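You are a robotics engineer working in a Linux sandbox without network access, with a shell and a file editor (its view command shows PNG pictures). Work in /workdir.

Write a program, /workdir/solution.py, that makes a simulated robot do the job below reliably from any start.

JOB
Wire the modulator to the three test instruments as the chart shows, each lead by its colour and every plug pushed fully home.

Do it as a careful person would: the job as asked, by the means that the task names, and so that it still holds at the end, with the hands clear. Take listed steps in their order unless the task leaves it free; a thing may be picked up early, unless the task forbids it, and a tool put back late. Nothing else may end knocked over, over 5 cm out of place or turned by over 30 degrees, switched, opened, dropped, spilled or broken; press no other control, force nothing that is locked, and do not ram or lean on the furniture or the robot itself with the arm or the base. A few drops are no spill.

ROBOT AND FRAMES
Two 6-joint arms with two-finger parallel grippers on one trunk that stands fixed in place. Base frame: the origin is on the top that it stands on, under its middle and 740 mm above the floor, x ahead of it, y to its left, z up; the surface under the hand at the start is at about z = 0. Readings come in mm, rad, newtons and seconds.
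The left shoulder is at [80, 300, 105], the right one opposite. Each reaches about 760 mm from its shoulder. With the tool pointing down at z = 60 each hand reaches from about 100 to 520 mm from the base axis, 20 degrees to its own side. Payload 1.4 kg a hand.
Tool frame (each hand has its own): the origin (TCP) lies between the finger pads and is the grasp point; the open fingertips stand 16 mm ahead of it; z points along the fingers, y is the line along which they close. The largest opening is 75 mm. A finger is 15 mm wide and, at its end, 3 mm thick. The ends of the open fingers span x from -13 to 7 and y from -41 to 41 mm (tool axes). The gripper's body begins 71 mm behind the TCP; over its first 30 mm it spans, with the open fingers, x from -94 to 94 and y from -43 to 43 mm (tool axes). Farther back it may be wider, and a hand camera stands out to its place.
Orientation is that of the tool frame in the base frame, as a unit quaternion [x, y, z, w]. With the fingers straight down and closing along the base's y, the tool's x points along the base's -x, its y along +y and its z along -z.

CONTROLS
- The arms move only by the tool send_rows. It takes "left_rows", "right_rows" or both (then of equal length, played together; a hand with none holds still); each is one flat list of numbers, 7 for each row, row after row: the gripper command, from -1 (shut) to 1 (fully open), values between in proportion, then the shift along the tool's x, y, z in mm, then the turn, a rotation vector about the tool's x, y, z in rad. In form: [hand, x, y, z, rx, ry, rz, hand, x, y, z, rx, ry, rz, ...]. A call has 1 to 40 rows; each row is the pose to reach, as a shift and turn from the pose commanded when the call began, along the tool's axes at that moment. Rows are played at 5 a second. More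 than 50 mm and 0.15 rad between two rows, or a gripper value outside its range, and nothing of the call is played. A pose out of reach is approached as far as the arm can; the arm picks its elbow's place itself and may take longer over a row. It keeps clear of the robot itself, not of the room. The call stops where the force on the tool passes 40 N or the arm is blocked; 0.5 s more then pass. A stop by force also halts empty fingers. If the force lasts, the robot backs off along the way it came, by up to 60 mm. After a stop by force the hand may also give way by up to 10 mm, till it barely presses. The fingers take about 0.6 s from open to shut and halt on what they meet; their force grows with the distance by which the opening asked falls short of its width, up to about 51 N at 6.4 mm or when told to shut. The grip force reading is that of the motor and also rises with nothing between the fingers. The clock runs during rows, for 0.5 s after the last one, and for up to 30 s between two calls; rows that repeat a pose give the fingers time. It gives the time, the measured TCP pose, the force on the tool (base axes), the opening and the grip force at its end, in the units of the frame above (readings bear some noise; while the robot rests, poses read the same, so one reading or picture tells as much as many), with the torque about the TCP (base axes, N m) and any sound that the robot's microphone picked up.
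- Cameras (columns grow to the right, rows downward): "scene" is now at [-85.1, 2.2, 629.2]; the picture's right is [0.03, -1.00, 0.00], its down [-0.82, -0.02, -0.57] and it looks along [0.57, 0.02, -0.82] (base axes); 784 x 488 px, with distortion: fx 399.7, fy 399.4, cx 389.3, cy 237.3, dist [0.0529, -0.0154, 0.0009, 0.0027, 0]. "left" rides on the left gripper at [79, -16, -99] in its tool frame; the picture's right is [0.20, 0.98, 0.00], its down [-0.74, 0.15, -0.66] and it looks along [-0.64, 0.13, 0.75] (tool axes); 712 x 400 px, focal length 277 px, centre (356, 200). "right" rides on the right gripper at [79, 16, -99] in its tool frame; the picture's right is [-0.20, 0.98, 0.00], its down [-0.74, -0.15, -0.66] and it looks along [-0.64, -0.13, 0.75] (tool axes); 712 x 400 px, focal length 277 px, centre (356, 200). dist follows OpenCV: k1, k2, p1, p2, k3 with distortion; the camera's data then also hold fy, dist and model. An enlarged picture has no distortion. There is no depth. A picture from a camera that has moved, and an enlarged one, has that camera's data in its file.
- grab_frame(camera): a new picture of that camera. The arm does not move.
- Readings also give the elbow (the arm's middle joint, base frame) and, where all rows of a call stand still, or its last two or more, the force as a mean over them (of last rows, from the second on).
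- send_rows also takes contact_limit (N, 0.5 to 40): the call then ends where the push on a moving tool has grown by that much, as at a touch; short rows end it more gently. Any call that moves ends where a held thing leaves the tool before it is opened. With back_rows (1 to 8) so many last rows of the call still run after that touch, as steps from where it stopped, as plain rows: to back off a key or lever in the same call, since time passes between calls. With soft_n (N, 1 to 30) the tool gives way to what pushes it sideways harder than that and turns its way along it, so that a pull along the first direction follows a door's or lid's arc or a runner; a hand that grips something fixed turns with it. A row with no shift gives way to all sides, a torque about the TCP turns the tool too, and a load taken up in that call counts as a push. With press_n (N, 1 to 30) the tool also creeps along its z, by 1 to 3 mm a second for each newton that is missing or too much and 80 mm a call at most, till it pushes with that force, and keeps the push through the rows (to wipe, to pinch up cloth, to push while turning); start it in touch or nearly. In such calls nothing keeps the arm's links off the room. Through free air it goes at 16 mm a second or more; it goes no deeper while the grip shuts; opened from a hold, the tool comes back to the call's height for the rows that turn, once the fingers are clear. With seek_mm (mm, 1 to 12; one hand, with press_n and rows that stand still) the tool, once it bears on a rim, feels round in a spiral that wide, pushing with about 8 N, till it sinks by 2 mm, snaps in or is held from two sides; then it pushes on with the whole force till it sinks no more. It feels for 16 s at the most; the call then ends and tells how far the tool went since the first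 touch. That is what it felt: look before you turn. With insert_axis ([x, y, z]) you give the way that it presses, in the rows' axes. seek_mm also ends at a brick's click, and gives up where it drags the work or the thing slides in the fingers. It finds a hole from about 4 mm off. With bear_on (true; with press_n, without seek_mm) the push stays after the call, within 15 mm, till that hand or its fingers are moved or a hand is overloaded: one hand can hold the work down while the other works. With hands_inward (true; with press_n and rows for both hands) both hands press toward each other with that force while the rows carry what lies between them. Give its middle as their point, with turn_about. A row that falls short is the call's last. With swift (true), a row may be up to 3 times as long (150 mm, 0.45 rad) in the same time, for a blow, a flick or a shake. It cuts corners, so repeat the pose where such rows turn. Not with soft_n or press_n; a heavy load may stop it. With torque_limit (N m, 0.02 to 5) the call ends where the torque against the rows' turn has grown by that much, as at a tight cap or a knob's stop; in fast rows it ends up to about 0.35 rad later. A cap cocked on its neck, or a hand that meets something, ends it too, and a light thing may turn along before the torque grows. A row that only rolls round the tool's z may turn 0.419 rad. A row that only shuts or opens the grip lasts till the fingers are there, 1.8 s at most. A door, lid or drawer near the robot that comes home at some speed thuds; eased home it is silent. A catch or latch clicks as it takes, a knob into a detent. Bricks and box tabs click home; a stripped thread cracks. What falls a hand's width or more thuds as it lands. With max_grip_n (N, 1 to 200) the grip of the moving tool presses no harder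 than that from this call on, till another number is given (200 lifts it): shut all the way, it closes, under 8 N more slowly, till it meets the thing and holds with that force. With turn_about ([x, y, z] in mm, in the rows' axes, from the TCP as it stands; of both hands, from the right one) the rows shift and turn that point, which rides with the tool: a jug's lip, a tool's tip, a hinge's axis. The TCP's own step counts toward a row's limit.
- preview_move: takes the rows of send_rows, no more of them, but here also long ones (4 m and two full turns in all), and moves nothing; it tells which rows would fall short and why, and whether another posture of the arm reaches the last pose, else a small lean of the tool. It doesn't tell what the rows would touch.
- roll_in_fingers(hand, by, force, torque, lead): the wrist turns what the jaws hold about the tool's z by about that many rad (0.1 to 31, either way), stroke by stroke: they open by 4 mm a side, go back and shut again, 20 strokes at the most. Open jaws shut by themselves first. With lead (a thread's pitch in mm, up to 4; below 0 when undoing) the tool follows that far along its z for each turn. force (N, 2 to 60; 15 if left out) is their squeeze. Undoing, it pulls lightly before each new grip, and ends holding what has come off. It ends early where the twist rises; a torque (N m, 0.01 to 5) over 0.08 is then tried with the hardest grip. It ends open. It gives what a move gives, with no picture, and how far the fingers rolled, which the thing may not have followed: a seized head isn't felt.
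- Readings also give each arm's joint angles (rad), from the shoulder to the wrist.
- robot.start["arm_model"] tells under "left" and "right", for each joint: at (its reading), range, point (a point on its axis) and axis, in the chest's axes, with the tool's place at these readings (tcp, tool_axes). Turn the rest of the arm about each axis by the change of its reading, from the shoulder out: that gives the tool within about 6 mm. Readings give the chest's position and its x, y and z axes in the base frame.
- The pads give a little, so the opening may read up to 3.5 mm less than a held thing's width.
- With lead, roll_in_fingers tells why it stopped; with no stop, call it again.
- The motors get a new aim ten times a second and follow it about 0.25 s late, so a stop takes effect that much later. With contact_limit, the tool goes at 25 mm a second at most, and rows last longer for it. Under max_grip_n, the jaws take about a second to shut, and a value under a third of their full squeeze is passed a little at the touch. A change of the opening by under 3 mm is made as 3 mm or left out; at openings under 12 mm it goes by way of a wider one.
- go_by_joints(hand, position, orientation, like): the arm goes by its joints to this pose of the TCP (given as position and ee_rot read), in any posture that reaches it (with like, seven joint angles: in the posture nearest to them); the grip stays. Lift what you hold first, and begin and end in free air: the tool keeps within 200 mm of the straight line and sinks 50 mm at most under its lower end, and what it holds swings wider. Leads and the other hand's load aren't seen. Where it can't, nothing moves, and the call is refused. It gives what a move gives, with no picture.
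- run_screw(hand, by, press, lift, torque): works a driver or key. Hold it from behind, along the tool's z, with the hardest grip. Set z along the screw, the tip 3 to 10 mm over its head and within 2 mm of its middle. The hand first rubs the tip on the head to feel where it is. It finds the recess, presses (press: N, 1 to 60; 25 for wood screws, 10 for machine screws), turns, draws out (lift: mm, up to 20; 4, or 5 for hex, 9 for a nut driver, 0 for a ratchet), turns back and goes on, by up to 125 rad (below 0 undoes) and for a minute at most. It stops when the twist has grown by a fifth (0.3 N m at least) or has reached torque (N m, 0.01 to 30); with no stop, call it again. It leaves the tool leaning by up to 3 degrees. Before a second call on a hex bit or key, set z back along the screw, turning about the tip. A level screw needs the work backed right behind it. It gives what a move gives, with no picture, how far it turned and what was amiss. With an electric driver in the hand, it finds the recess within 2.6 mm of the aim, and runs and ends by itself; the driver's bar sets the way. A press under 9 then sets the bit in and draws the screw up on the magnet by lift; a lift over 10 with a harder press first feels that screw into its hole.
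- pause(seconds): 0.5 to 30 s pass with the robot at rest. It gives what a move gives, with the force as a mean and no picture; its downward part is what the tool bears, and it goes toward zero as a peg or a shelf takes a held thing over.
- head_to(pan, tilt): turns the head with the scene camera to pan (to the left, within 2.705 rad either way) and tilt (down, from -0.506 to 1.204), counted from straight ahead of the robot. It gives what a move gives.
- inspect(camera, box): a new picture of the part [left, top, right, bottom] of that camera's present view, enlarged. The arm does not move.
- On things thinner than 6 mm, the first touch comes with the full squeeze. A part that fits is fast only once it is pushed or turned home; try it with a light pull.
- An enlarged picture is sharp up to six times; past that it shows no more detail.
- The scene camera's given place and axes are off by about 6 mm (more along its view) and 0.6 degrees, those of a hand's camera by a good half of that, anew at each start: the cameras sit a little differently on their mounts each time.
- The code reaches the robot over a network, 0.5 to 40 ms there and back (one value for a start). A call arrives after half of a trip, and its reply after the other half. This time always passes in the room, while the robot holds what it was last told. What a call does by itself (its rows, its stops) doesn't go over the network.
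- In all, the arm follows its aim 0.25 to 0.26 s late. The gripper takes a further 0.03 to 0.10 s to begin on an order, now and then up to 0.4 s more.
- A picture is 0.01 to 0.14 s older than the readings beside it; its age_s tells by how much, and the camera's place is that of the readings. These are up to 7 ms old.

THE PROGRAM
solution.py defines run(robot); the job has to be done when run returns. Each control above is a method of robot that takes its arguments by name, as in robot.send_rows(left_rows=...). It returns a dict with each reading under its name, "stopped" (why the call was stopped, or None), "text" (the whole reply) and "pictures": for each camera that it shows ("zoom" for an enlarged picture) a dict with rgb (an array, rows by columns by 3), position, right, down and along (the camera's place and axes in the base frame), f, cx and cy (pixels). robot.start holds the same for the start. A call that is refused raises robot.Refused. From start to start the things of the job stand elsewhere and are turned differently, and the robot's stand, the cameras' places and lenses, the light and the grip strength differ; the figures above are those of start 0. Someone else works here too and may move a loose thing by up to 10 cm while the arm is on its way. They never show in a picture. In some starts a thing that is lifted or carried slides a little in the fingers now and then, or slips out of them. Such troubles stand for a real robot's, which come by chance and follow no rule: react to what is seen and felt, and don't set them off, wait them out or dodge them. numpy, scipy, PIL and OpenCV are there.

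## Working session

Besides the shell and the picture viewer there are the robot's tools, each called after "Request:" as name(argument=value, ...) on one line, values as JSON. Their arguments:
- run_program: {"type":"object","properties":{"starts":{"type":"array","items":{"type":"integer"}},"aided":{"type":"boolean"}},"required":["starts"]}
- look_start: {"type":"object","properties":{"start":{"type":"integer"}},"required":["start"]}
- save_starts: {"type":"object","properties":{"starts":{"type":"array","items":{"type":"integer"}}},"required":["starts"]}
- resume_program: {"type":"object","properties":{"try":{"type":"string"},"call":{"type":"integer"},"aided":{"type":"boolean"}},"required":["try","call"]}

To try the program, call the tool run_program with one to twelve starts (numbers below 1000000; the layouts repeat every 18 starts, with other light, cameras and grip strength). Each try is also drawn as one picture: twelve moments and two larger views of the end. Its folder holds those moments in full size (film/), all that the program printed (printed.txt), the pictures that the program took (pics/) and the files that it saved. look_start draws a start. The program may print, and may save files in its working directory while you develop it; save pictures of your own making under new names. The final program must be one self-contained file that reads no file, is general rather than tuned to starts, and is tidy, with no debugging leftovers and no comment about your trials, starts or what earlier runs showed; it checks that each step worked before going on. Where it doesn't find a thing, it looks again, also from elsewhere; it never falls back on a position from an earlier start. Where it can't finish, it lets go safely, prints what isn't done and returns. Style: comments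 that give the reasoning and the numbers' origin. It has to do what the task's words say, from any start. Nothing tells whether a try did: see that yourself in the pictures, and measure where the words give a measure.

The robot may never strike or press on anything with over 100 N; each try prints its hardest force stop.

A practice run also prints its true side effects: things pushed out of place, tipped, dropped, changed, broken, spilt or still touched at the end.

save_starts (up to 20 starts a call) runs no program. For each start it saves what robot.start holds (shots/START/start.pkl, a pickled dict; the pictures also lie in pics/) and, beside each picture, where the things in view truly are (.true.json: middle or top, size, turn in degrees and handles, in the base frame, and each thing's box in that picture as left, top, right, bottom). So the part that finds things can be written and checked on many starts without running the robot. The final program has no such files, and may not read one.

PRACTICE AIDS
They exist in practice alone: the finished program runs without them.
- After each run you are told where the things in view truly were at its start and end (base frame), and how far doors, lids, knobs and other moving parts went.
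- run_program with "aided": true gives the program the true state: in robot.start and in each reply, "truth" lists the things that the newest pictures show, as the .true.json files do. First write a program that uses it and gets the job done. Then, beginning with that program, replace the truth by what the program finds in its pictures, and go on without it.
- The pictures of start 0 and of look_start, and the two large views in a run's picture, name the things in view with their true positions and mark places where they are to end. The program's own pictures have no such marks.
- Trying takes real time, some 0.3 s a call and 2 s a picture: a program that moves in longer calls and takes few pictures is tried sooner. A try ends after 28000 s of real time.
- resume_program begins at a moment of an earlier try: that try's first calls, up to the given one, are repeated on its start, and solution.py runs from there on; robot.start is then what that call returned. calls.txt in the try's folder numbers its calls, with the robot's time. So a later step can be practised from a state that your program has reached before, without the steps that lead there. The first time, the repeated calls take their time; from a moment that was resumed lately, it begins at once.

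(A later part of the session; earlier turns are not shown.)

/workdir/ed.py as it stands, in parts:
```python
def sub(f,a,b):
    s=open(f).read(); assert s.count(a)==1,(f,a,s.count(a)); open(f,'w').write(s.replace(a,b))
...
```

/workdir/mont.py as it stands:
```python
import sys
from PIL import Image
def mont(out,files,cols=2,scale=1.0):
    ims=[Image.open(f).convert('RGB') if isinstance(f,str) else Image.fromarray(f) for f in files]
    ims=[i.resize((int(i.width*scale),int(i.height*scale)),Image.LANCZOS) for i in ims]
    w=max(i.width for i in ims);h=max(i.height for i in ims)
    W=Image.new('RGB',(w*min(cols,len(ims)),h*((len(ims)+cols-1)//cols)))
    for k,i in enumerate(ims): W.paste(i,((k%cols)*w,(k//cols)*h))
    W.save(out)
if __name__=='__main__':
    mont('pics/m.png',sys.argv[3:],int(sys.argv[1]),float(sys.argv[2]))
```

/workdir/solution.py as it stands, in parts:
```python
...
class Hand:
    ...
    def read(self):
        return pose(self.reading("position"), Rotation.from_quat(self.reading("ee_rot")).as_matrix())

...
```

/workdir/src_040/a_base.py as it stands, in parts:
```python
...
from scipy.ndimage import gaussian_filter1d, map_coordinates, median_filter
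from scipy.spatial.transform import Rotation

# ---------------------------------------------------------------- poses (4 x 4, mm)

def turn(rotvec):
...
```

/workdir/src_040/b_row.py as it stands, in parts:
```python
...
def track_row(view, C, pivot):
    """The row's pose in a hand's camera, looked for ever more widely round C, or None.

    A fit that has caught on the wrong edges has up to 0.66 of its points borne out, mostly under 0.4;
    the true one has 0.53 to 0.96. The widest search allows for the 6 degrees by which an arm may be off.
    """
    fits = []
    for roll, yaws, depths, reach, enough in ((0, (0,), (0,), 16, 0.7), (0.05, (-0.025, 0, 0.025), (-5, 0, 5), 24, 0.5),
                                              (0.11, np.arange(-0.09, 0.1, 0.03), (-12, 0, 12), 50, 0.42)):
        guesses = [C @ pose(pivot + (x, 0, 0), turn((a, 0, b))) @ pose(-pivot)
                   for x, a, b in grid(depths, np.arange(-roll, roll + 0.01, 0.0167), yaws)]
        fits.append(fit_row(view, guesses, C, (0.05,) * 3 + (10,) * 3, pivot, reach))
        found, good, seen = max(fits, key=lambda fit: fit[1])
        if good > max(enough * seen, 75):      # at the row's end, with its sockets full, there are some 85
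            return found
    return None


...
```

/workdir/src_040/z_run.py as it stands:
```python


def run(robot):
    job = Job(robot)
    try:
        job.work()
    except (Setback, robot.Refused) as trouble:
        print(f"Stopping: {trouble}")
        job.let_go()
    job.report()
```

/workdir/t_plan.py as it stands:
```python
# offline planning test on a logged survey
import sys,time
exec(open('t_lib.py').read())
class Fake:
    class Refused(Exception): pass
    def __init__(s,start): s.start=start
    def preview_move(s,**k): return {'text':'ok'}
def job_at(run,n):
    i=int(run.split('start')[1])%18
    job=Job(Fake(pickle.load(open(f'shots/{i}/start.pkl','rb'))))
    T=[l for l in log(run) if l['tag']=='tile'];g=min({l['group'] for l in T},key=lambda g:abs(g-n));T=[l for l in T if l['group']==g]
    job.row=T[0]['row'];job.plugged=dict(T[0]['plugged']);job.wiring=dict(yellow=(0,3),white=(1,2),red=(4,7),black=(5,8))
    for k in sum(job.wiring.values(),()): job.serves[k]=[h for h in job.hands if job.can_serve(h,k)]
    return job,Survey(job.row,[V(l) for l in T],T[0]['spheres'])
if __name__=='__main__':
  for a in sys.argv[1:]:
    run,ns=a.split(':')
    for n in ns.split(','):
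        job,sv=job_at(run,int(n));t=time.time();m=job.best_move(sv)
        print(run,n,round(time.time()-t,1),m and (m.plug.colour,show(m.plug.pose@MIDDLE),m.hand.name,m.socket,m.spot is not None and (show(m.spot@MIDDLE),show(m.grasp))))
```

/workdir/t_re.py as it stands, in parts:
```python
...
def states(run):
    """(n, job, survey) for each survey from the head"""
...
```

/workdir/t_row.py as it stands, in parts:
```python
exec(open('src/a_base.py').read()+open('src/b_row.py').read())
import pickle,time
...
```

```bash
cd /workdir && cat src/d_arm.py; grep -n -i "start\b\|trial\|earlier run\|debug\|layout" solution.py | grep -v "start = \|start)\|- start\|start\]" | cut -c1-150
```

```text
# ---------------------------------------------------------------- the arms

JOINTS = [0, 1, 3, 4, 5, 6]     # the readings list seven joints, of which the third never moves
JOINT_STIFFNESS = np.array([260, 220, 220, 15.6, 13.6, 10])     # N m/rad, from pressing on a fixed thing
FULL_OPENING = 75.0
TRAVEL_HEIGHT = 130.0           # of the TCP: the tallest case, the fingertips ahead of it and a margin


class Setback(Exception):
    """A step did not work; the hand withdraws and the job is planned afresh."""


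def attempt(move, goal):
    """A move to a place to look from. There are other such places, so a setback is only told."""
    try:
        move(goal)
    except Setback as setback:
        print(f"On the way to a look: {setback}")


class Chain:
    """An arm's kinematics, from the robot's own description."""

    def __init__(self, model, chest):
        self.at = np.array(model["at"])[JOINTS]
        self.low, self.high = np.array(model["range"])[JOINTS].T
        self.points = apply(chest, np.array(model["point"])[JOINTS])
        self.axes = unit(np.array(model["axis"])[JOINTS]) @ chest[:3, :3].T
        self.tool = chest @ pose(model["tcp"], Rotation.from_matrix(np.array(model["tool_axes"]).T).as_matrix())

    def forward(self, q):
        """The tool's pose, and each joint's place and axis."""
        R, t, points, axes = np.eye(3), np.zeros(3), [], []
        for axis, point, angle in zip(self.axes, self.points, q - self.at):
            points.append(R @ point + t)
            axes.append(R @ axis)
            r = turn(axis * angle)
            R, t = R @ r, t + R @ (point - r @ point)
        return pose(t, R) @ self.tool, np.array(points), np.array(axes)

    def solve(self, T, q=None):
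        """Joint angles for a pose, or None where it is out of reach."""
        q = self.at if q is None else q
        for _ in range(40):
            now, points, axes = self.forward(q)
            error = np.r_[(T[:3, 3] - now[:3, 3]) / 200, cv2.Rodrigues(T[:3, :3] @ now[:3, :3].T)[0].ravel()]
            if np.abs(error).max() < 1e-3:
                return q
            J = np.r_[np.cross(axes, now[:3, 3] - points).T / 200, axes.T]
            step = J.T @ np.linalg.solve(J @ J.T + 1e-3 * np.eye(6), error)
            q = np.clip(q + step / max(1, np.abs(step).max() / 0.3), self.low, self.high)
        return None

    def slack(self, q):
        """How far the joints are from their stops."""
        return -1.0 if q is None else min((q - self.low).min(), (self.high - q).min())

    def wound_up(self, q, force, point):
        """The angles to command so that the soft joints stay at q and press with this force at this point."""
        _, points, axes = self.forward(q)
        return q + np.cross(axes, point - points) @ force / 1000 / JOINT_STIFFNESS


def hand_points(opening):
    """Points on the fingers (measured from pictures), the gripper's body (as given) and the wrist; tool frame."""
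    plate = [(x, z) for z in np.arange(FINGER_END, -55, -8)
             for x in np.linspace(FINGER_REAR, np.interp(z, (-50, -31, 16), (-94, -53, -7)), 6)]
    fingers = [(x, side * (opening / 2 + finger_thickness(z)), z) for x, z in plate for side in (1, -1)]
    return np.r_[fingers, grid(np.linspace(-94, 94, 9), (-43, 0, 43), (-71, -101)), grid((-90, 5), (-50, 50), (-170, -280))]


class Hand:
    """One arm with its camera. Poses given to it and told by it are true ones, unless called read."""

    def __init__(self, robot, name, readings):
        self.robot, self.name, self.readings = robot, name, readings
        self.side = 1 if name == "left" else -1
        self.other = None
        start = robot.start
        chest = pose(start["chest position"], Rotation.from_matrix(np.array(start["chest axes"]).T).as_matrix())
        self.chain = Chain(start["arm_model"][name], chest)
        self.lens = View(start["pictures"][name])
        self.mount = inv(self.read()) @ self.lens.T
        self.command = self.read()
        self.opening = FULL_OPENING
        self.limits = {}                    # for send_rows
        self.snaps = 0
        self.sightings = []
        self.offsets = np.zeros(9)          # six joints' zero errors and a shift of the whole arm
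        self.rest = np.zeros(3), np.eye(4)  # where it was last sighted, and what the offsets left unexplained there

    # ------------------------------------------------------------ where it is

    def reading(self, key):
        return np.array(self.readings[f"{self.name}_{key}"], float)

    def read(self):
        return pose(self.reading("position"), Rotation.from_quat(self.reading("ee_rot")).as_matrix())

    def joints(self):
        return self.reading("joint angles")[JOINTS]

    def error(self, q):
        """The true tool pose in the frame of the read one, at these read angles."""
        read = self.chain.forward(q)[0]
        true = shifted(self.chain.forward(q + self.offsets[:6])[0], self.offsets[6:])
        place, rest = self.rest
        return inv(read) @ true @ between(np.eye(4), rest, np.exp(-np.sum((read[:3, 3] - place) ** 2) / 150 ** 2))

    def tool(self):
        return self.read() @ self.error(self.joints())

    def as_read(self, T):
        """What the readings will say when the tool is truly at T."""
        q = self.chain.solve(T)
        return T @ inv(self.error(self.joints() if q is None else q - self.offsets[:6]))

    def slack(self, *poses):
        """How far the joints keep from their stops at these poses; -1 if one is out of reach."""
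        q, least = None, np.inf
        for T in poses:
            q = self.chain.solve(shifted(T, -self.offsets[6:]), q)
            if q is None:
                return -1.0
            least = min(least, self.chain.slack(q - self.offsets[:6]))
        return least

    def sighted(self, true):
        """Learn from a true pose that the camera found: joint errors for everywhere, the rest for near here."""
        q, here = self.joints(), self.chain.forward(self.joints())[0][:3, 3]
        self.rest = here, np.eye(4)
        if all(np.linalg.norm(here - place) > 30 for place, _, _ in self.sightings[-1:]):
            now, (_, points, axes) = self.tool(), self.chain.forward(q + self.offsets[:6])
            # Least squares, with sightings good to 2 mm and 0.01 rad and errors of some 0.02 rad and 8 mm.
            A = np.block([[np.cross(axes, now[:3, 3] - points).T / 2, np.eye(3) / 2], [axes.T / 0.01, np.zeros((3, 3))]])
            miss = np.r_[(true[:3, 3] - now[:3, 3]) / 2, rotvec(true[:3, :3] @ now[:3, :3].T) / 0.01]
            self.sightings.append((here, A.T @ A, A.T @ (miss + A @ self.offsets)))
            _, normal, right = (sum(part) for part in zip(*self.sightings))
            self.offsets = np.linalg.solve(normal + np.diag([0.02 ** -2] * 6 + [8 ** -2] * 3), right)
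        self.rest = here, inv(self.tool()) @ true

    def spheres(self, camera):
        """Middles and radii of balls that cover the arm, with or without its camera."""
        T, points = self.tool(), hand_points(self.opening)[:162:3]
        base, shoulder, elbow, wrist = self.chain.forward(self.joints() + self.offsets[:6])[1][:4] + self.offsets[6:]
        line = [base * (1, 1, 0), shoulder, elbow, wrist, apply(T, (-40, 0, -100))]
        return ([(p, 52) for a, b in zip(line, line[1:]) for p in np.linspace(a, b, 6)]
                + [(p, 10 if z > -20 else 22) for p, z in zip(apply(T, points), points[:, 2])]
                + [(p, 36) for p in apply(T, np.linspace((0, 0, -110), self.mount[:3, 3] + (10, 0, -10), 4))] * camera)

    # ------------------------------------------------------------ moving

    def rows(self, poses):
        steps = [inv(self.command) @ T for T in poses]
        grip = 2 * self.opening / FULL_OPENING - 1
        return {f"{self.name}_rows": [float(v) for D in steps for v in (grip, *D[:3, 3], *rotvec(D[:3, :3]))]}

    def send(self, poses):
        """Play read poses as rows."""
        for first in range(0, len(poses), 40):
            part = poses[first:first + 40]
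            try:
                reply = self.robot.send_rows(**self.rows(part), **self.limits)
            except self.robot.Refused as refusal:
                raise Setback(f"move refused: {refusal}")
            self.readings.update(reply)
            self.snaps += "snap" in reply["text"]
            self.command = part[-1]
            # A row that falls short ends the call too, but is told in the text alone.
            if reply["stopped"] or "out of reach" in reply["text"]:
                # The robot then commands the measured pose, after a stop that of both hands.
                self.readings.update(self.robot.pause(seconds=0.5))
                for hand in (self, self.other) if reply["stopped"] else (self,):
                    hand.command = hand.read()
                raise Setback(reply["stopped"] or "out of reach")

    def follow(self, poses, step=30.0):
        """Go through read poses in straight lines, easing in and out."""
        poses = [self.command] + list(poses)
        lengths = [max(d / step, a / min(0.004 * step, 0.13), 1e-6) for d, a in map(gap, poses, poses[1:])]
        marks = np.r_[0, np.cumsum(lengths)]
        count = int(np.ceil(marks[-1] + min(1.5, marks[-1] / 2)))
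        speed = np.minimum(1, (0.5 + np.minimum(np.arange(count), np.arange(count)[::-1])) / 1.5)
        rows = []
        for s in np.cumsum(speed) / speed.sum() * marks[-1]:
            k = min(np.searchsorted(marks, s, "right"), len(lengths)) - 1
            rows.append(between(poses[k], poses[k + 1], (s - marks[k]) / lengths[k]))
        self.send(rows + [poses[-1]])

    def go(self, *poses, step=30.0):
        self.follow([self.as_read(T) for T in poses], step)

    def route(self, start, goal, height=TRAVEL_HEIGHT):
        """Up to this height, across, and down. Across goes by the joints, so that it stays in reach."""
        ends = []
        for T in (start, goal):
            # At the end of its reach the arm has to draw in to rise; near a joint's stop it may rise only in part.
            up, inward = np.array([0, 0, max(0, height - T[2, 3])]), unit((self.chain.points[0] - T[:3, 3]) * (1, 1, 0))
            raised = (shifted(T, d) for d in [up + far * inward for far in (0, 30, 60)] + [up * part for part in (0.75, 0.5, 0.25, 0)])
            ends.append(next((q for q in map(self.chain.solve, raised) if q is not None), self.joints()))
        across = [self.chain.forward(q)[0] for q in np.linspace(*ends, 13)]
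        floors = np.linspace(min(across[0][2, 3], height), min(across[-1][2, 3], height), 13)
        return [shifted(T, (0, 0, max(0, floor - T[2, 3]))) for T, floor in zip(across, floors)] + [goal]

    def travel(self, goal, height=TRAVEL_HEIGHT, step=40.0):
        goal = self.as_read(goal)
        self.follow(self.route(self.command, goal, height), step)
        # Sag explains 22 mm. A hooked cord holds the soft arm back by more than that with hardly any force.
        distance, angle = gap(self.read(), goal)
        if distance > 25 or angle > 0.12:
            raise Setback("the arm does not get to its place")

    def swing_to(self, goal):
        """Go by the joints to a pose high up. This does not build on the command reckoned so far, and so renews it."""
        self.follow([shifted(self.command, (0, 0, max(0, TRAVEL_HEIGHT - self.tool()[2, 3])))])
        goal = self.as_read(goal)
        like = np.insert(self.chain.solve(goal), 2, 0)
        self.readings.update(self.robot.go_by_joints(hand=self.name, position=goal[:3, 3].tolist(), like=like.tolist(),
                                                     orientation=Rotation.from_matrix(goal[:3, :3]).as_quat().tolist()))
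        self.command = self.read() if self.readings["stopped"] else goal

    def reaches(self, *poses):
        """Whether the arm can travel to the first pose and go on to the others without meeting the robot."""
        poses = [self.as_read(T) for T in poses]
        try:
            reply = self.robot.preview_move(**self.rows(self.route(self.command, poses[0]) + poses[1:]))
        except self.robot.Refused:
            return False
        return "short" not in reply["text"]

    def nudge(self, T, gain=1.0, extra=np.eye(4)):
        """Add what is missing to the command, so that sag and friction are made up for."""
        now = self.tool()
        self.follow([self.command @ inv(now) @ between(now, T, gain) @ extra], step=15)

    def touch_down(self, T):
        """Lower the fingers over T until they rest on the mat: the soft arm then no longer follows."""
        behind, force = 0.0, self.reading("contact_force")[2]
        for _ in range(8):
            z = self.tool()[2, 3]
            self.nudge(pose((*T[:2, 3], z - 3), T[:3, :3]))
            behind = max(0.0, behind + 2.5 - (z - self.tool()[2, 3]))
            push = self.reading("contact_force")[2] - force
            if behind > 3.5 or push > 12:
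                # Shutting fingers add up to 20 N, so the push is eased first; it grows by about 4 N a millimetre.
                self.follow([shifted(self.command, (0, 0, max(0, push - 10) / 4))])
                return

    def wind_up(self, force, point):
        """The change of command that presses with this much more force at a point."""
        q = self.joints()
        return inv(self.chain.forward(q)[0]) @ self.chain.forward(self.chain.wound_up(q, force, point))[0]

    def grip(self, opening):
        self.opening = opening
        try:
            self.send([self.command] * 4)
        except Setback:
            # A stop halts the fingers too, and takes the strain off them.
            self.send([self.command] * 4)

    def look(self, at=None, radius=30.0):
        """A picture; with at, one enlarged to this radius round that point."""
        camera = self.tool() @ self.mount
        if at is None:
            picture = self.robot.grab_frame(camera=self.name)["pictures"][self.name]
        else:
            Q = apply(inv(camera), at)
            half = radius * self.lens.f[0] / max(Q[2], 30)
            box = self.lens.box_round(self.lens.pixels(Q) + [[-half], [half]])
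            picture = self.robot.inspect(camera=self.name, box=box)["pictures"]["zoom"]
        view = View(picture)
        view.T = camera
        return view
503:        chest = pose(start["chest position"], Rotation.from_matrix(np.array(start["chest axes"]).T).as_matrix())
504:        self.chain = Chain(start["arm_model"][name], chest)
505:        self.lens = View(start["pictures"][name])
616:    def route(self, start, goal, height=TRAVEL_HEIGHT):
619:        for T in (start, goal):
778:            self.hand.nudge(self.aim(start - 4), 0.7, self.hand.wind_up(-0.75 * FORCE_STEP * self.S[:3, 0], self.S[:3, 3]))
779:            if self.place()[0] < start - 6:
1006:        start, behind = self.apparent(apply(inv(self.row) @ P, [(-40, 0, 0), (-41, 0, 0)])) @ (1, 1j)
1407:            shape = np.r_[np.linspace(place, cord[:i][-1], 5), cord[:i][::-1], np.linspace(cord[0], start, 5)]
```

```bash
cd /workdir && cat > /tmp/e5.py <<'E'
from ed import *
sub('src/b_row.py','''    the true one has 0.53 to 0.96. The widest search allows for the 6 degrees by which an arm may be off.''',
'''    the true one has 0.52 to 0.96, and some 85 points where plugs hide the rings at the row's end.
    The widest search allows for the 6 degrees by which an arm may be off.''')
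sub('src/a_base.py','''import Rotation

# ----''','''import Rotation


# ----''')
E
PYTHONPATH=. python3 /tmp/e5.py; cat src/[a-g]_*.py src/z_run.py > solution.py; python3 -c "
import ast,builtins
src=open('solution.py').read();t=ast.parse(src)
import re
names=[n.name for n in ast.walk(t) if isinstance(n,(ast.FunctionDef,ast.ClassDef))]+[x.id for n in t.body if isinstance(n,ast.Assign) for a in n.targets for x in ast.walk(a) if isinstance(x,ast.Name)]
print([n for n in names if len(re.findall(r'\b'+n+r'\b',src))<2])
exec(src)"; grep -n "open(\|truth\|pickle" solution.py; cp solution.py solution_041.py; cp -r src src_041
```

```text
[]
```

Request:
run_program(starts=[306,307,308,309,310,311,312,313,314,315,316,317])

```text
start 306: the program ran to its end; ended at 690 s after 628 calls; force stops 0; side effects: none; picture: runs/041_start306/film.png
truly, at the start (base frame, mm): yellow lead middle [322.0, -64.0, 3.0]; yellow plug middle [400.0, 158.0, 7.0], turned -34.0 degrees; yellow plug middle [280.0, -293.0, 7.0], turned -172.0 degrees; white lead middle [178.0, 93.0, 3.0]; white plug middle [249.0, 317.0, 7.0], turned -33.0 degrees; white plug middle [145.0, -140.0, 7.0], turned -173.0 degrees; red lead middle [326.0, 89.0, 3.0]; red plug middle [360.0, 318.0, 7.0], turned -22.0 degrees; red plug middle [361.0, -131.0, 7.0], turned -143.0 degrees; black lead middle [290.0, -24.0, 4.0]; black plug middle [280.0, 208.0, 7.0], turned -14.0 degrees; black plug middle [332.0, -255.0, 7.0], turned -159.0 degrees; reject tray middle [395.0, 465.0, 14.0], turned -90.0 degrees; capacitor holder middle [280.0, 500.0, 6.0], turned -90.0 degrees; red thumb nut middle [328.0, 592.0, 110.0], turned -90.0 degrees; spacer sleeve middle [328.0, 592.0, 85.0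], turned -90.0 degrees
truly, at the end (base frame, mm): yellow lead middle [319.0, 196.0, 17.0]; yellow plug middle [438.0, 282.0, 40.0], turned -90.0 degrees; yellow plug middle [438.0, 103.0, 40.0], turned -90.0 degrees; white lead middle [334.0, 174.0, 15.0]; white plug middle [438.0, 226.0, 40.0], turned -90.0 degrees; white plug middle [438.0, 145.0, 40.0], turned -90.0 degrees; red lead middle [317.0, -28.0, 20.0]; red plug middle [436.0, 61.0, 40.0], turned -90.0 degrees; red plug middle [436.0, -103.0, 40.0], turned -90.0 degrees; black lead middle [321.0, -89.0, 18.0]; black plug middle [436.0, 19.0, 40.0], turned -90.0 degrees; black plug middle [436.0, -184.0, 40.0], turned -90.0 degrees; red thumb nut middle [328.0, 592.0, 110.0], turned -90.0 degrees; new capacitor middle [280.0, 500.0, 29.0], turned -90.0 degrees; spacer sleeve middle [328.0, 592.0, 85.0], turned -90.0 degrees; capacitor holder middle [280.0, 500.0, 6.0], turned -90.0 degrees
The yellow cord: stopped in row 12 (left hand): the force on the tool changed by as much as was asked; the commanded pose now lies on the row's line, as far along as the tool got
The yellow lead is in.
The white lead is in.
The red lead is in.
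The black lead is in.

start 307: the program ran to its end; ended at 643 s after 633 calls; force stops 0; side effects: none; picture: runs/041_start307/film.png
truly, at the start (base frame, mm): yellow lead middle [305.0, 103.0, 3.0]; yellow plug middle [332.0, 337.0, 7.0], turned -22.0 degrees; yellow plug middle [317.0, -131.0, 7.0], turned -162.0 degrees; white lead middle [175.0, 120.0, 3.0]; white plug middle [197.0, 354.0, 7.0], turned -21.0 degrees; white plug middle [191.0, -114.0, 7.0], turned -161.0 degrees; red lead middle [345.0, 10.0, 3.0]; red plug middle [361.0, 243.0, 7.0], turned -19.0 degrees; red plug middle [366.0, -221.0, 7.0], turned -159.0 degrees; black lead middle [230.0, 41.0, 3.0]; black plug middle [232.0, 273.0, 7.0], turned -16.0 degrees; black plug middle [265.0, -189.0, 7.0], turned -156.0 degrees; reject tray middle [395.0, 465.0, 14.0], turned -90.0 degrees; new capacitor middle [280.0, 500.0, 29.0], turned -90.0 degrees; capacitor holder middle [280.0, 500.0, 6.0], turned -90.0 degrees; red thumb nut middle [328.0, 592.0, 110.0], turned -90.0 degrees
truly, at the end (base frame, mm): yellow lead middle [318.0, 184.0, 19.0]; yellow plug middle [437.0, 282.0, 40.0], turned -90.0 degrees; yellow plug middle [438.0, 103.0, 40.0], turned -90.0 degrees; white lead middle [313.0, 188.0, 20.0]; white plug middle [438.0, 226.0, 40.0], turned -90.0 degrees; white plug middle [438.0, 145.0, 40.0], turned -90.0 degrees; red lead middle [318.0, -9.0, 25.0]; red plug middle [436.0, -103.0, 40.0], turned -90.0 degrees; red plug middle [436.0, 61.0, 41.0], turned -90.0 degrees; black lead middle [333.0, -112.0, 19.0]; black plug middle [436.0, 19.0, 39.0], turned -90.0 degrees; black plug middle [436.0, -184.0, 40.0], turned -90.0 degrees; red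 thumb nut middle [328.0, 592.0, 110.0], turned -90.0 degrees; new capacitor middle [280.0, 500.0, 29.0], turned -90.0 degrees; spacer sleeve middle [328.0, 592.0, 85.0], turned -90.0 degrees; capacitor holder middle [280.0, 500.0, 6.0], turned -90.0 degrees
The yellow lead is in.
The white lead is in.
The red lead is in.
The black lead is in.

start 308: the program ran to its end; ended at 626 s after 529 calls; force stops 0; side effects: none; picture: runs/041_start308/film.png
truly, at the start (base frame, mm): yellow lead middle [255.0, -18.0, 4.0]; yellow plug middle [275.0, 216.0, 7.0], turned -17.0 degrees; yellow plug middle [276.0, -251.0, 7.0], turned -160.0 degrees; white lead middle [141.0, -33.0, 3.0]; white plug middle [173.0, 200.0, 7.0], turned -23.0 degrees; white plug middle [148.0, -268.0, 7.0], turned -163.0 degrees; red lead middle [309.0, -96.0, 3.0]; red plug middle [305.0, 137.0, 7.0], turned -14.0 degrees; red plug middle [350.0, -325.0, 7.0], turned -155.0 degrees; black lead middle [253.0, 13.0, 3.0]; black plug middle [220.0, 239.0, 7.0], turned -15.0 degrees; black plug middle [334.0, -206.0, 7.0], turned -148.0 degrees; reject tray middle [345.0, 415.0, 14.0], turned -90.0 degrees; red thumb nut middle [278.0, 542.0, 110.0], turned -90.0 degrees; spacer sleeve middle [278.0, 542.0, 85.0], turned -90.0 degrees; slotted guard middle [278.0, 600.0, 95.0], turned -90.0 degrees
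truly, at the end (base frame, mm): yellow lead middle [268.0, 136.0, 22.0]; yellow plug middle [388.0, 53.0, 40.0], turned -90.0 degrees; yellow plug middle [388.0, 232.0, 40.0], turned -90.0 degrees; white lead middle [264.0, 141.0, 18.0]; white plug middle [388.0, 176.0, 40.0], turned -90.0 degrees; white plug middle [388.0, 95.0, 40.0], turned -90.0 degrees; red lead middle [267.0, -78.0, 18.0]; red plug middle [386.0, 11.0, 40.0], turned -90.0 degrees; red plug middle [386.0, -153.0, 40.0], turned -90.0 degrees; black lead middle [270.0, -134.0, 20.0]; black plug middle [386.0, -31.0, 40.0], turned -90.0 degrees; black plug middle [386.0, -234.0, 40.0], turned -90.0 degrees; red thumb nut middle [278.0, 542.0, 110.0], turned -90.0 degrees; spacer sleeve middle [278.0, 542.0, 85.0], turned -90.0 degrees; new capacitor middle [230.0, 450.0, 29.0], turned -90.0 degrees; slotted guard middle [278.0, 600.0, 95.0], turned -90.0 degrees
The yellow lead is in.
The white lead is in.
The red lead is in.
The black lead is in.

start 309: the program ran to its end; ended at 668 s after 599 calls; force stops 0; side effects: none; picture: runs/041_start309/film.png
truly, at the start (base frame, mm): yellow lead middle [386.0, -128.0, 3.0]; yellow plug middle [406.0, 106.0, 7.0], turned -20.0 degrees; yellow plug middle [404.0, -363.0, 7.0], turned -160.0 degrees; white lead middle [348.0, 10.0, 4.0]; white plug middle [325.0, 244.0, 7.0], turned -6.0 degrees; white plug middle [405.0, -219.0, 7.0], turned -152.0 degrees; red lead middle [364.0, -53.0, 4.0]; red plug middle [372.0, 178.0, 7.0], turned -11.0 degrees; red plug middle [394.0, -271.0, 9.0], turned -138.0 degrees; black lead middle [234.0, -63.0, 3.0]; black plug middle [244.0, 169.0, 7.0], turned -18.0 degrees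; black plug middle [261.0, -294.0, 7.0], turned -158.0 degrees; reject tray middle [395.0, 365.0, 14.0], turned -90.0 degrees; new capacitor middle [280.0, 400.0, 29.0], turned -90.0 degrees; capacitor holder middle [280.0, 400.0, 6.0], turned -90.0 degrees; spacer sleeve middle [328.0, 492.0, 85.0], turned -90.0 degrees
truly, at the end (base frame, mm): yellow lead middle [319.0, 105.0, 25.0]; yellow plug middle [438.0, 3.0, 40.0], turned -90.0 degrees; yellow plug middle [438.0, 182.0, 40.0], turned -90.0 degrees; white lead middle [326.0, 115.0, 20.0]; white plug middle [438.0, 45.0, 40.0], turned -90.0 degrees; white plug middle [438.0, 126.0, 40.0], turned -90.0 degrees; red lead middle [317.0, -121.0, 19.0]; red plug middle [436.0, -39.0, 40.0], turned -90.0 degrees; red plug middle [436.0, -203.0, 40.0], turned -90.0 degrees; black lead middle [321.0, -184.0, 18.0]; black plug middle [436.0, -81.0, 40.0], turned -90.0 degrees; black plug middle [436.0, -284.0, 40.0], turned -90.0 degrees; red thumb nut middle [328.0, 492.0, 110.0], turned -90.0 degrees; spacer sleeve middle [328.0, 492.0, 85.0], turned -90.0 degrees; slotted guard middle [328.0, 550.0, 95.0], turned -90.0 degrees; new capacitor middle [280.0, 400.0, 29.0], turned -90.0 degrees
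The yellow lead is in.
The white lead is in.
The red lead is in.
The black lead is in.

start 310: the program ran to its end; ended at 633 s after 544 calls; force stops 0; side effects: none; picture: runs/041_start310/film.png
truly, at the start (base frame, mm): yellow lead middle [341.0, 17.0, 3.0]; yellow plug middle [362.0, 251.0, 7.0], turned -21.0 degrees; yellow plug middle [355.0, -217.0, 7.0], turned -161.0 degrees; white lead middle [131.0, 73.0, 3.0]; white plug middle [182.0, 303.0, 7.0], turned -28.0 degrees; white plug middle [118.0, -161.0, 7.0], turned -168.0 degrees; red lead middle [336.0, -119.0, 5.0]; red plug middle [383.0, 109.0, 8.0], turned -107.0 degrees; red plug middle [346.0, -351.0, 7.0], turned -127.0 degrees; black lead middle [238.0, 11.0, 3.0]; black plug middle [286.0, 238.0, 7.0], turned -27.0 degrees; black plug middle [225.0, -222.0, 7.0], turned -168.0 degrees; reject tray middle [345.0, 415.0, 14.0], turned -90.0 degrees; red thumb nut middle [278.0, 542.0, 110.0], turned -90.0 degrees; spacer sleeve middle [278.0, 542.0, 85.0], turned -90.0 degrees; slotted guard middle [278.0, 600.0, 95.0], turned -90.0 degrees
truly, at the end (base frame, mm): yellow lead middle [268.0, 138.0, 18.0]; yellow plug middle [388.0, 232.0, 40.0], turned -90.0 degrees; yellow plug middle [388.0, 53.0, 40.0], turned -90.0 degrees; white lead middle [264.0, 124.0, 20.0]; white plug middle [388.0, 176.0, 40.0], turned -90.0 degrees; white plug middle [388.0, 95.0, 40.0], turned -90.0 degrees; red lead middle [270.0, -81.0, 18.0]; red plug middle [386.0, 11.0, 40.0], turned 75.0 degrees; red plug middle [386.0, -153.0, 40.0], turned -79.0 degrees; black lead middle [270.0, -133.0, 20.0]; black plug middle [386.0, -31.0, 40.0], turned -90.0 degrees; black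 plug middle [386.0, -234.0, 40.0], turned -90.0 degrees; red thumb nut middle [278.0, 542.0, 110.0], turned -90.0 degrees; spacer sleeve middle [278.0, 542.0, 85.0], turned -90.0 degrees; new capacitor middle [230.0, 450.0, 29.0], turned -90.0 degrees; slotted guard middle [278.0, 600.0, 95.0], turned -90.0 degrees
The yellow lead is in.
The white lead is in.
The red lead is in.
The black lead is in.

start 311: the program ran to its end; ended at 677 s after 598 calls; force stops 0; side effects: none; picture: runs/041_start311/film.png
truly, at the start (base frame, mm): yellow lead middle [286.0, 85.0, 4.0]; yellow plug middle [258.0, 319.0, 7.0], turned -2.0 degrees; yellow plug middle [368.0, -131.0, 7.0], turned -139.0 degrees; white lead middle [159.0, 15.0, 3.0]; white plug middle [190.0, 248.0, 7.0], turned -23.0 degrees; white plug middle [167.0, -220.0, 7.0], turned -163.0 degrees; red lead middle [310.0, 0.0, 3.0]; red plug middle [298.0, 232.0, 7.0], turned -10.0 degrees; red plug middle [357.0, -224.0, 7.0], turned -147.0 degrees; black lead middle [220.0, -17.0, 3.0]; black plug middle [238.0, 215.0, 7.0], turned -20.0 degrees; black plug middle [238.0, -248.0, 7.0], turned -160.0 degrees; reject tray middle [345.0, 415.0, 14.0], turned -90.0 degrees; red thumb nut middle [278.0, 542.0, 110.0], turned -90.0 degrees; spacer sleeve middle [278.0, 542.0, 85.0], turned -90.0 degrees; charger middle [310.0, 600.0, 56.0], turned -90.0 degrees
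truly, at the end (base frame, mm): yellow lead middle [269.0, 137.0, 18.0]; yellow plug middle [388.0, 232.0, 40.0], turned -90.0 degrees; yellow plug middle [388.0, 53.0, 40.0], turned -90.0 degrees; white lead middle [270.0, 157.0, 21.0]; white plug middle [388.0, 95.0, 40.0], turned -90.0 degrees; white plug middle [388.0, 176.0, 40.0], turned -90.0 degrees; red lead middle [267.0, -72.0, 19.0]; red plug middle [386.0, 11.0, 40.0], turned -90.0 degrees; red plug middle [386.0, -153.0, 40.0], turned -90.0 degrees; black lead middle [271.0, -135.0, 18.0]; black plug middle [386.0, -31.0, 40.0], turned -90.0 degrees; black plug middle [386.0, -234.0, 40.0], turned -90.0 degrees; red thumb nut middle [278.0, 542.0, 110.0], turned -90.0 degrees; spacer sleeve middle [278.0, 542.0, 85.0], turned -90.0 degrees; new capacitor middle [230.0, 450.0, 29.0], turned -90.0 degrees; slotted guard middle [278.0, 600.0, 95.0], turned -90.0 degrees
The yellow lead is in.
The white lead is in.
The red lead is in.
The black lead is in.

start 312: the program ran to its end; ended at 541 s after 486 calls; force stops 0; side effects: none; picture: runs/041_start312/film.png
truly, at the start (base frame, mm): yellow lead middle [308.0, 100.0, 3.0]; yellow plug middle [316.0, 334.0, 7.0], turned -19.0 degrees; yellow plug middle [336.0, -135.0, 7.0], turned -164.0 degrees; white lead middle [147.0, 107.0, 3.0]; white plug middle [213.0, 333.0, 7.0], turned -31.0 degrees; white plug middle [119.0, -126.0, 7.0], turned -172.0 degrees; red lead middle [287.0, -2.0, 3.0]; red plug middle [281.0, 225.0, 7.0], turned -26.0 degrees; red plug middle [356.0, -225.0, 7.0], turned -152.0 degrees; black lead middle [225.0, -50.0, 3.0]; black plug middle [207.0, 182.0, 7.0], turned -11.0 degrees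; black plug middle [279.0, -276.0, 7.0], turned -151.0 degrees; reject tray middle [345.0, 465.0, 14.0], turned -90.0 degrees; new capacitor middle [230.0, 500.0, 29.0], turned -90.0 degrees; capacitor holder middle [230.0, 500.0, 6.0], turned -90.0 degrees; red thumb nut middle [278.0, 592.0, 110.0], turned -90.0 degrees
truly, at the end (base frame, mm): yellow lead middle [268.0, 186.0, 18.0]; yellow plug middle [388.0, 282.0, 40.0], turned -90.0 degrees; yellow plug middle [388.0, 103.0, 40.0], turned -90.0 degrees; white lead middle [263.0, 190.0, 20.0]; white plug middle [388.0, 226.0, 40.0], turned -90.0 degrees; white plug middle [388.0, 145.0, 40.0], turned -90.0 degrees; red lead middle [274.0, -49.0, 20.0]; red plug middle [386.0, 61.0, 40.0], turned -90.0 degrees; red plug middle [386.0, -103.0, 40.0], turned -90.0 degrees; black lead middle [270.0, -86.0, 19.0]; black plug middle [386.0, 19.0, 40.0], turned -90.0 degrees; black plug middle [386.0, -184.0, 40.0], turned -90.0 degrees; red thumb nut middle [278.0, 592.0, 110.0], turned -90.0 degrees; spacer sleeve middle [278.0, 592.0, 85.0], turned -90.0 degrees; new capacitor middle [230.0, 500.0, 29.0], turned -90.0 degrees; reject tray middle [345.0, 465.0, 14.0], turned -90.0 degrees
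The yellow lead is in.
The white lead is in.
The red lead is in.
The black lead is in.

start 313: the program ran to its end; ended at 746 s after 735 calls; force stops 0; side effects: none; picture: runs/041_start313/film.png
truly, at the start (base frame, mm): yellow lead middle [303.0, -104.0, 3.0]; yellow plug middle [343.0, 128.0, 7.0], turned -25.0 degrees; yellow plug middle [301.0, -339.0, 7.0], turned -165.0 degrees; white lead middle [160.0, -91.0, 4.0]; white plug middle [160.0, 143.0, 7.0], turned -18.0 degrees; white plug middle [195.0, -322.0, 7.0], turned -154.0 degrees; red lead middle [315.0, 74.0, 3.0]; red plug middle [360.0, 302.0, 7.0], turned -26.0 degrees; red plug middle [307.0, -159.0, 7.0], turned -166.0 degrees; black lead middle [168.0, 59.0, 3.0]; black plug middle [231.0, 280.0, 7.0], turned -29.0 degrees; black plug middle [136.0, -161.0, 7.0], turned -158.0 degrees; reject tray middle [345.0, 415.0, 14.0], turned -90.0 degrees; red thumb nut middle [278.0, 542.0, 110.0], turned -90.0 degrees; spacer sleeve middle [278.0, 542.0, 85.0], turned -90.0 degrees; charger middle [310.0, 600.0, 56.0], turned -90.0 degrees
truly, at the end (base frame, mm): yellow lead middle [276.0, 169.0, 24.0]; yellow plug middle [388.0, 53.0, 40.0], turned -90.0 degrees; yellow plug middle [388.0, 232.0, 40.0], turned -90.0 degrees; white lead middle [305.0, 176.0, 19.0]; white plug middle [388.0, 95.0, 40.0], turned -90.0 degrees; white plug middle [388.0, 176.0, 40.0], turned -90.0 degrees; red lead middle [267.0, -72.0, 19.0]; red plug middle [386.0, 11.0, 40.0], turned -90.0 degrees; red plug middle [386.0, -153.0, 40.0], turned -90.0 degrees; black lead middle [271.0, -137.0, 19.0]; black plug middle [386.0, -31.0, 40.0], turned -90.0 degrees; black plug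 middle [386.0, -234.0, 40.0], turned -89.0 degrees; red thumb nut middle [278.0, 542.0, 110.0], turned -90.0 degrees; spacer sleeve middle [278.0, 542.0, 85.0], turned -90.0 degrees; new capacitor middle [230.0, 450.0, 29.0], turned -90.0 degrees; slotted guard middle [278.0, 600.0, 95.0], turned -90.0 degrees
The yellow lead is in.
The white lead is in.
The red lead is in.
The black lead is in.

start 314: the program ran to its end; ended at 652 s after 600 calls; force stops 0; side effects: none; picture: runs/041_start314/film.png
truly, at the start (base frame, mm): yellow lead middle [247.0, -13.0, 4.0]; yellow plug middle [271.0, 210.0, 7.0], turned -37.0 degrees; yellow plug middle [272.0, -248.0, 7.0], turned -170.0 degrees; white lead middle [153.0, -8.0, 3.0]; white plug middle [182.0, 225.0, 7.0], turned -22.0 degrees; white plug middle [162.0, -243.0, 7.0], turned -163.0 degrees; red lead middle [282.0, 51.0, 4.0]; red plug middle [253.0, 280.0, 7.0], turned -12.0 degrees; red plug middle [344.0, -173.0, 7.0], turned -150.0 degrees; black lead middle [257.0, -16.0, 3.0]; black plug middle [324.0, 207.0, 7.0], turned -31.0 degrees; black plug middle [222.0, -246.0, 7.0], turned -173.0 degrees; reject tray middle [345.0, 415.0, 14.0], turned -90.0 degrees; red thumb nut middle [278.0, 542.0, 110.0], turned -90.0 degrees; spacer sleeve middle [278.0, 542.0, 85.0], turned -90.0 degrees; slotted guard middle [278.0, 600.0, 95.0], turned -90.0 degrees
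truly, at the end (base frame, mm): yellow lead middle [268.0, 139.0, 23.0]; yellow plug middle [388.0, 53.0, 40.0], turned -90.0 degrees; yellow plug middle [388.0, 232.0, 40.0], turned -90.0 degrees; white lead middle [264.0, 141.0, 18.0]; white plug middle [388.0, 176.0, 40.0], turned -90.0 degrees; white plug middle [388.0, 95.0, 40.0], turned -90.0 degrees; red lead middle [266.0, -71.0, 19.0]; red plug middle [386.0, 11.0, 40.0], turned -90.0 degrees; red plug middle [386.0, -153.0, 40.0], turned -91.0 degrees; black lead middle [270.0, -134.0, 19.0]; black plug middle [386.0, -31.0, 40.0], turned -90.0 degrees; black plug middle [386.0, -234.0, 41.0], turned -90.0 degrees; red thumb nut middle [278.0, 542.0, 110.0], turned -90.0 degrees; spacer sleeve middle [278.0, 542.0, 85.0], turned -90.0 degrees; new capacitor middle [230.0, 450.0, 29.0], turned -90.0 degrees; slotted guard middle [278.0, 600.0, 95.0], turned -90.0 degrees
The yellow lead is in.
The white lead is in.
The red lead is in.
The black lead is in.

start 315: the program ran to its end; ended at 1099 s after 1008 calls; force stops 1, the hardest at 40 N; side effects: none; picture: runs/041_start315/film.png
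truly, at the start (base frame, mm): yellow lead middle [261.0, -61.0, 3.0]; yellow plug middle [304.0, 167.0, 7.0], turned -32.0 degrees; yellow plug middle [281.0, -295.0, 7.0], turned -160.0 degrees; white lead middle [99.0, 85.0, 4.0]; white plug middle [154.0, 313.0, 7.0], turned -26.0 degrees; white plug middle [95.0, -146.0, 7.0], turned -158.0 degrees; red lead middle [254.0, 65.0, 4.0]; red plug middle [294.0, 293.0, 7.0], turned -22.0 degrees; red plug middle [242.0, -162.0, 7.0], turned -159.0 degrees; black lead middle [117.0, -3.0, 3.0]; black plug middle [-19.0, 138.0, 10.0], turned -77.0 degrees; black plug middle [174.0, -225.0, 8.0], turned -72.0 degrees; reject tray middle [295.0, 465.0, 14.0], turned -90.0 degrees; wiring chart middle [550.0, -52.0, 133.0], turned -89.0 degrees; new capacitor middle [180.0, 500.0, 29.0], turned -90.0 degrees; capacitor holder middle [180.0, 500.0, 6.0], turned -90.0 degrees
truly, at the end (base frame, mm): yellow lead middle [274.0, 135.0, 32.0]; yellow plug middle [338.0, 103.0, 40.0], turned -89.0 degrees; yellow plug middle [338.0, 282.0, 40.0], turned -89.0 degrees; white lead middle [223.0, 152.0, 22.0]; white plug middle [338.0, 226.0, 40.0], turned 90.0 degrees; white plug middle [338.0, 145.0, 40.0], turned 90.0 degrees; red lead middle [293.0, -3.0, 25.0]; red plug middle [336.0, 61.0, 40.0], turned -90.0 degrees; red plug middle [336.0, -103.0, 39.0], turned -90.0 degrees; black lead middle [226.0, -98.0, 24.0]; black plug middle [336.0, 19.0, 40.0], turned 90.0 degrees; black plug middle [336.0, -184.0, 40.0], turned 90.0 degrees; red thumb nut middle [228.0, 592.0, 110.0], turned -90.0 degrees; spacer sleeve middle [228.0, 592.0, 85.0], turned -90.0 degrees; reject tray middle [295.0, 465.0, 14.0], turned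 -90.0 degrees; new capacitor middle [180.0, 500.0, 29.0], turned -90.0 degrees
The red plug: the plug sits badly in the fingers
The red plug: the fingers did not close on it alone
The red plug: the plug sits badly in the fingers
The yellow lead is in.
The white lead is in.
The red lead is in.
The black lead is in.

start 316: the program ran to its end; ended at 728 s after 703 calls; force stops 1, the hardest at 40 N; side effects: none; picture: runs/041_start316/film.png
truly, at the start (base frame, mm): yellow lead middle [213.0, 94.0, 3.0]; yellow plug middle [269.0, 322.0, 7.0], turned -29.0 degrees; yellow plug middle [194.0, -140.0, 7.0], turned -169.0 degrees; white lead middle [118.0, 14.0, 3.0]; white plug middle [132.0, 249.0, 7.0], turned -19.0 degrees; white plug middle [142.0, -219.0, 7.0], turned -159.0 degrees; red lead middle [230.0, -46.0, 3.0]; red plug middle [257.0, 186.0, 7.0], turned -22.0 degrees; red plug middle [239.0, -278.0, 7.0], turned -162.0 degrees; black lead middle [166.0, 9.0, 3.0]; black plug middle [176.0, 241.0, 7.0], turned -18.0 degrees; black plug middle [193.0, -222.0, 7.0], turned -158.0 degrees; reject tray middle [295.0, 465.0, 14.0], turned -90.0 degrees; wiring chart middle [558.0, 39.0, 133.0], turned -90.0 degrees; new capacitor middle [180.0, 500.0, 29.0], turned -90.0 degrees; capacitor holder middle [180.0, 500.0, 6.0], turned -90.0 degrees
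truly, at the end (base frame, mm): yellow lead middle [221.0, 176.0, 18.0]; yellow plug middle [338.0, 282.0, 40.0], turned -90.0 degrees; yellow plug middle [338.0, 103.0, 40.0], turned -90.0 degrees; white lead middle [219.0, 165.0, 20.0]; white plug middle [338.0, 226.0, 40.0], turned -90.0 degrees; white plug middle [338.0, 145.0, 40.0], turned -90.0 degrees; red lead middle [217.0, -23.0, 19.0]; red plug middle [336.0, 61.0, 40.0], turned -90.0 degrees; red plug middle [336.0, -103.0, 40.0], turned -90.0 degrees; black lead middle [220.0, -83.0, 18.0]; black plug middle [336.0, 19.0, 40.0], turned -90.0 degrees; black plug middle [336.0, -184.0, 40.0], turned -90.0 degrees; red thumb nut middle [228.0, 592.0, 110.0], turned -90.0 degrees; spacer sleeve middle [228.0, 592.0, 85.0], turned -90.0 degrees; reject tray middle [295.0, 465.0, 14.0], turned -90.0 degrees; new capacitor middle [180.0, 500.0, 29.0], turned -90.0 degrees
The yellow plug: stopped in row 4 (left hand): the force on the tool passed its limit at 40 N (the readings are from after the stop); the commanded pose is now the measured one
The yellow lead is in.
The white lead is in.
The red lead is in.
The black lead is in.

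start 317: the program ran to its end; ended at 1050 s after 884 calls; force stops 0; side effects: none; picture: runs/041_start317/film.png
truly, at the start (base frame, mm): yellow lead middle [275.0, 87.0, 3.0]; yellow plug middle [346.0, 311.0, 7.0], turned -33.0 degrees; yellow plug middle [241.0, -146.0, 7.0], turned -173.0 degrees; white lead middle [136.0, 30.0, 3.0]; white plug middle [137.0, 265.0, 7.0], turned -15.0 degrees; white plug middle [174.0, -202.0, 7.0], turned -156.0 degrees; red lead middle [347.0, -79.0, 3.0]; red plug middle [366.0, 153.0, 7.0], turned -20.0 degrees; red plug middle [364.0, -311.0, 7.0], turned -160.0 degrees; black lead middle [205.0, 18.0, 3.0]; black plug middle [225.0, 250.0, 7.0], turned -20.0 degrees; black plug middle [222.0, -214.0, 7.0], turned -161.0 degrees; reject tray middle [345.0, 415.0, 14.0], turned -90.0 degrees; red thumb nut middle [278.0, 542.0, 110.0], turned -90.0 degrees; spacer sleeve middle [278.0, 542.0, 85.0], turned -90.0 degrees; slotted guard middle [278.0, 600.0, 95.0], turned -90.0 degrees
truly, at the end (base frame, mm): yellow lead middle [270.0, 132.0, 18.0]; yellow plug middle [388.0, 232.0, 40.0], turned -90.0 degrees; yellow plug middle [388.0, 53.0, 40.0], turned -90.0 degrees; white lead middle [263.0, 137.0, 19.0]; white plug middle [388.0, 176.0, 40.0], turned -90.0 degrees; white plug middle [388.0, 95.0, 40.0], turned -90.0 degrees; red lead middle [365.0, -84.0, 33.0]; red plug middle [381.0, -225.0, 14.0], turned -31.0 degrees; red plug middle [386.0, 11.0, 40.0], turned 179.0 degrees; black lead middle [350.0, -149.0, 15.0]; black plug middle [386.0, -234.0, 40.0], turned -154.0 degrees; black plug middle [386.0, -31.0, 40.0], turned 90.0 degrees; red thumb nut middle [278.0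, 542.0, 110.0], turned -90.0 degrees; spacer sleeve middle [278.0, 542.0, 85.0], turned -90.0 degrees; new capacitor middle [230.0, 450.0, 29.0], turned -90.0 degrees; slotted guard middle [278.0, 600.0, 95.0], turned -90.0 degrees
The red cord: the fingers did not close on it alone
The black plug: the plug does not go in
The yellow lead is in.
The white lead is in.
Not done: no red plug in socket [8], counted from the left.
The black lead is in.
```

```bash
cd /workdir; python3 - <<'E'
exec(open('t_re.py').read())
print([n for n,_,_ in states('041_start317')])
E
cat t_f.py; tail -30 runs/041_start317/calls.txt | tr '\n' ';'
```

```text
[49, 71, 109, 177, 230, 269, 317, 361, 407, 431, 479, 503, 528, 551, 577, 606, 810, 860, 927]
# pictures of a final-build run: run lo hi kind(scene zooms 's', hand 'h') step
import sys,json,glob,cv2,numpy as np
from mont import mont
run,lo,hi,kind=sys.argv[1],int(sys.argv[2]),int(sys.argv[3]),sys.argv[4];step=int(sys.argv[5]) if len(sys.argv)>5 else 1
out=[]
for f in sorted(glob.glob(f'runs/{run}/pics/*.json'),key=lambda f:int(f.split('/')[-1].split('_')[0])):
    n=int(f.split('/')[-1].split('_')[0])
    if not lo<=n<=hi: continue
    j=json.load(open(f));j=j.get('camera',j) if isinstance(j.get('camera'),dict) else j
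    z=j['position'][2];zoom='zoom' in f
    k='s' if z>550 and zoom and j['f']<1700 else 'e' if z>550 else 'z' if zoom else 'h'
    if k in kind: out.append((n,k,f[:-4]+'png'))
out=out[::step];print([(n,k) for n,k,_ in out])
ims=[]
for n,k,f in out[:20]:
    im=cv2.imread(f)[...,::-1]
    if k in 'hz': im=im[::-1,::-1]
    im=cv2.resize(np.ascontiguousarray(im),(400,240));cv2.putText(im,str(n),(5,25),0,.8,(255,255,0),2);ims.append(im)
mont('pics/m.png',ims,4,.9)
855 1031.5 s inspect;856 1031.8 s inspect;857 1032.2 s inspect;858 1032.6 s inspect;859 1032.6 s inspect;860 1035.5 s head_to;861 1035.5 s grab_frame;862 1035.6 s inspect;863 1035.6 s inspect;864 1037.9 s head_to;865 1037.9 s grab_frame;866 1039.7 s preview_move;867 1039.8 s preview_move;868 1039.8 s inspect;869 1040.2 s inspect;870 1040.7 s inspect;871 1041.1 s inspect;872 1041.5 s inspect;873 1041.9 s inspect;874 1042.3 s inspect;875 1042.8 s inspect;876 1042.8 s inspect;877 1045.9 s head_to;878 1045.9 s grab_frame;879 1046.0 s inspect;880 1046.0 s inspect;881 1048.4 s head_to;882 1048.4 s grab_frame;883 1050.2 s preview_move;884 1050.3 s preview_move;
```

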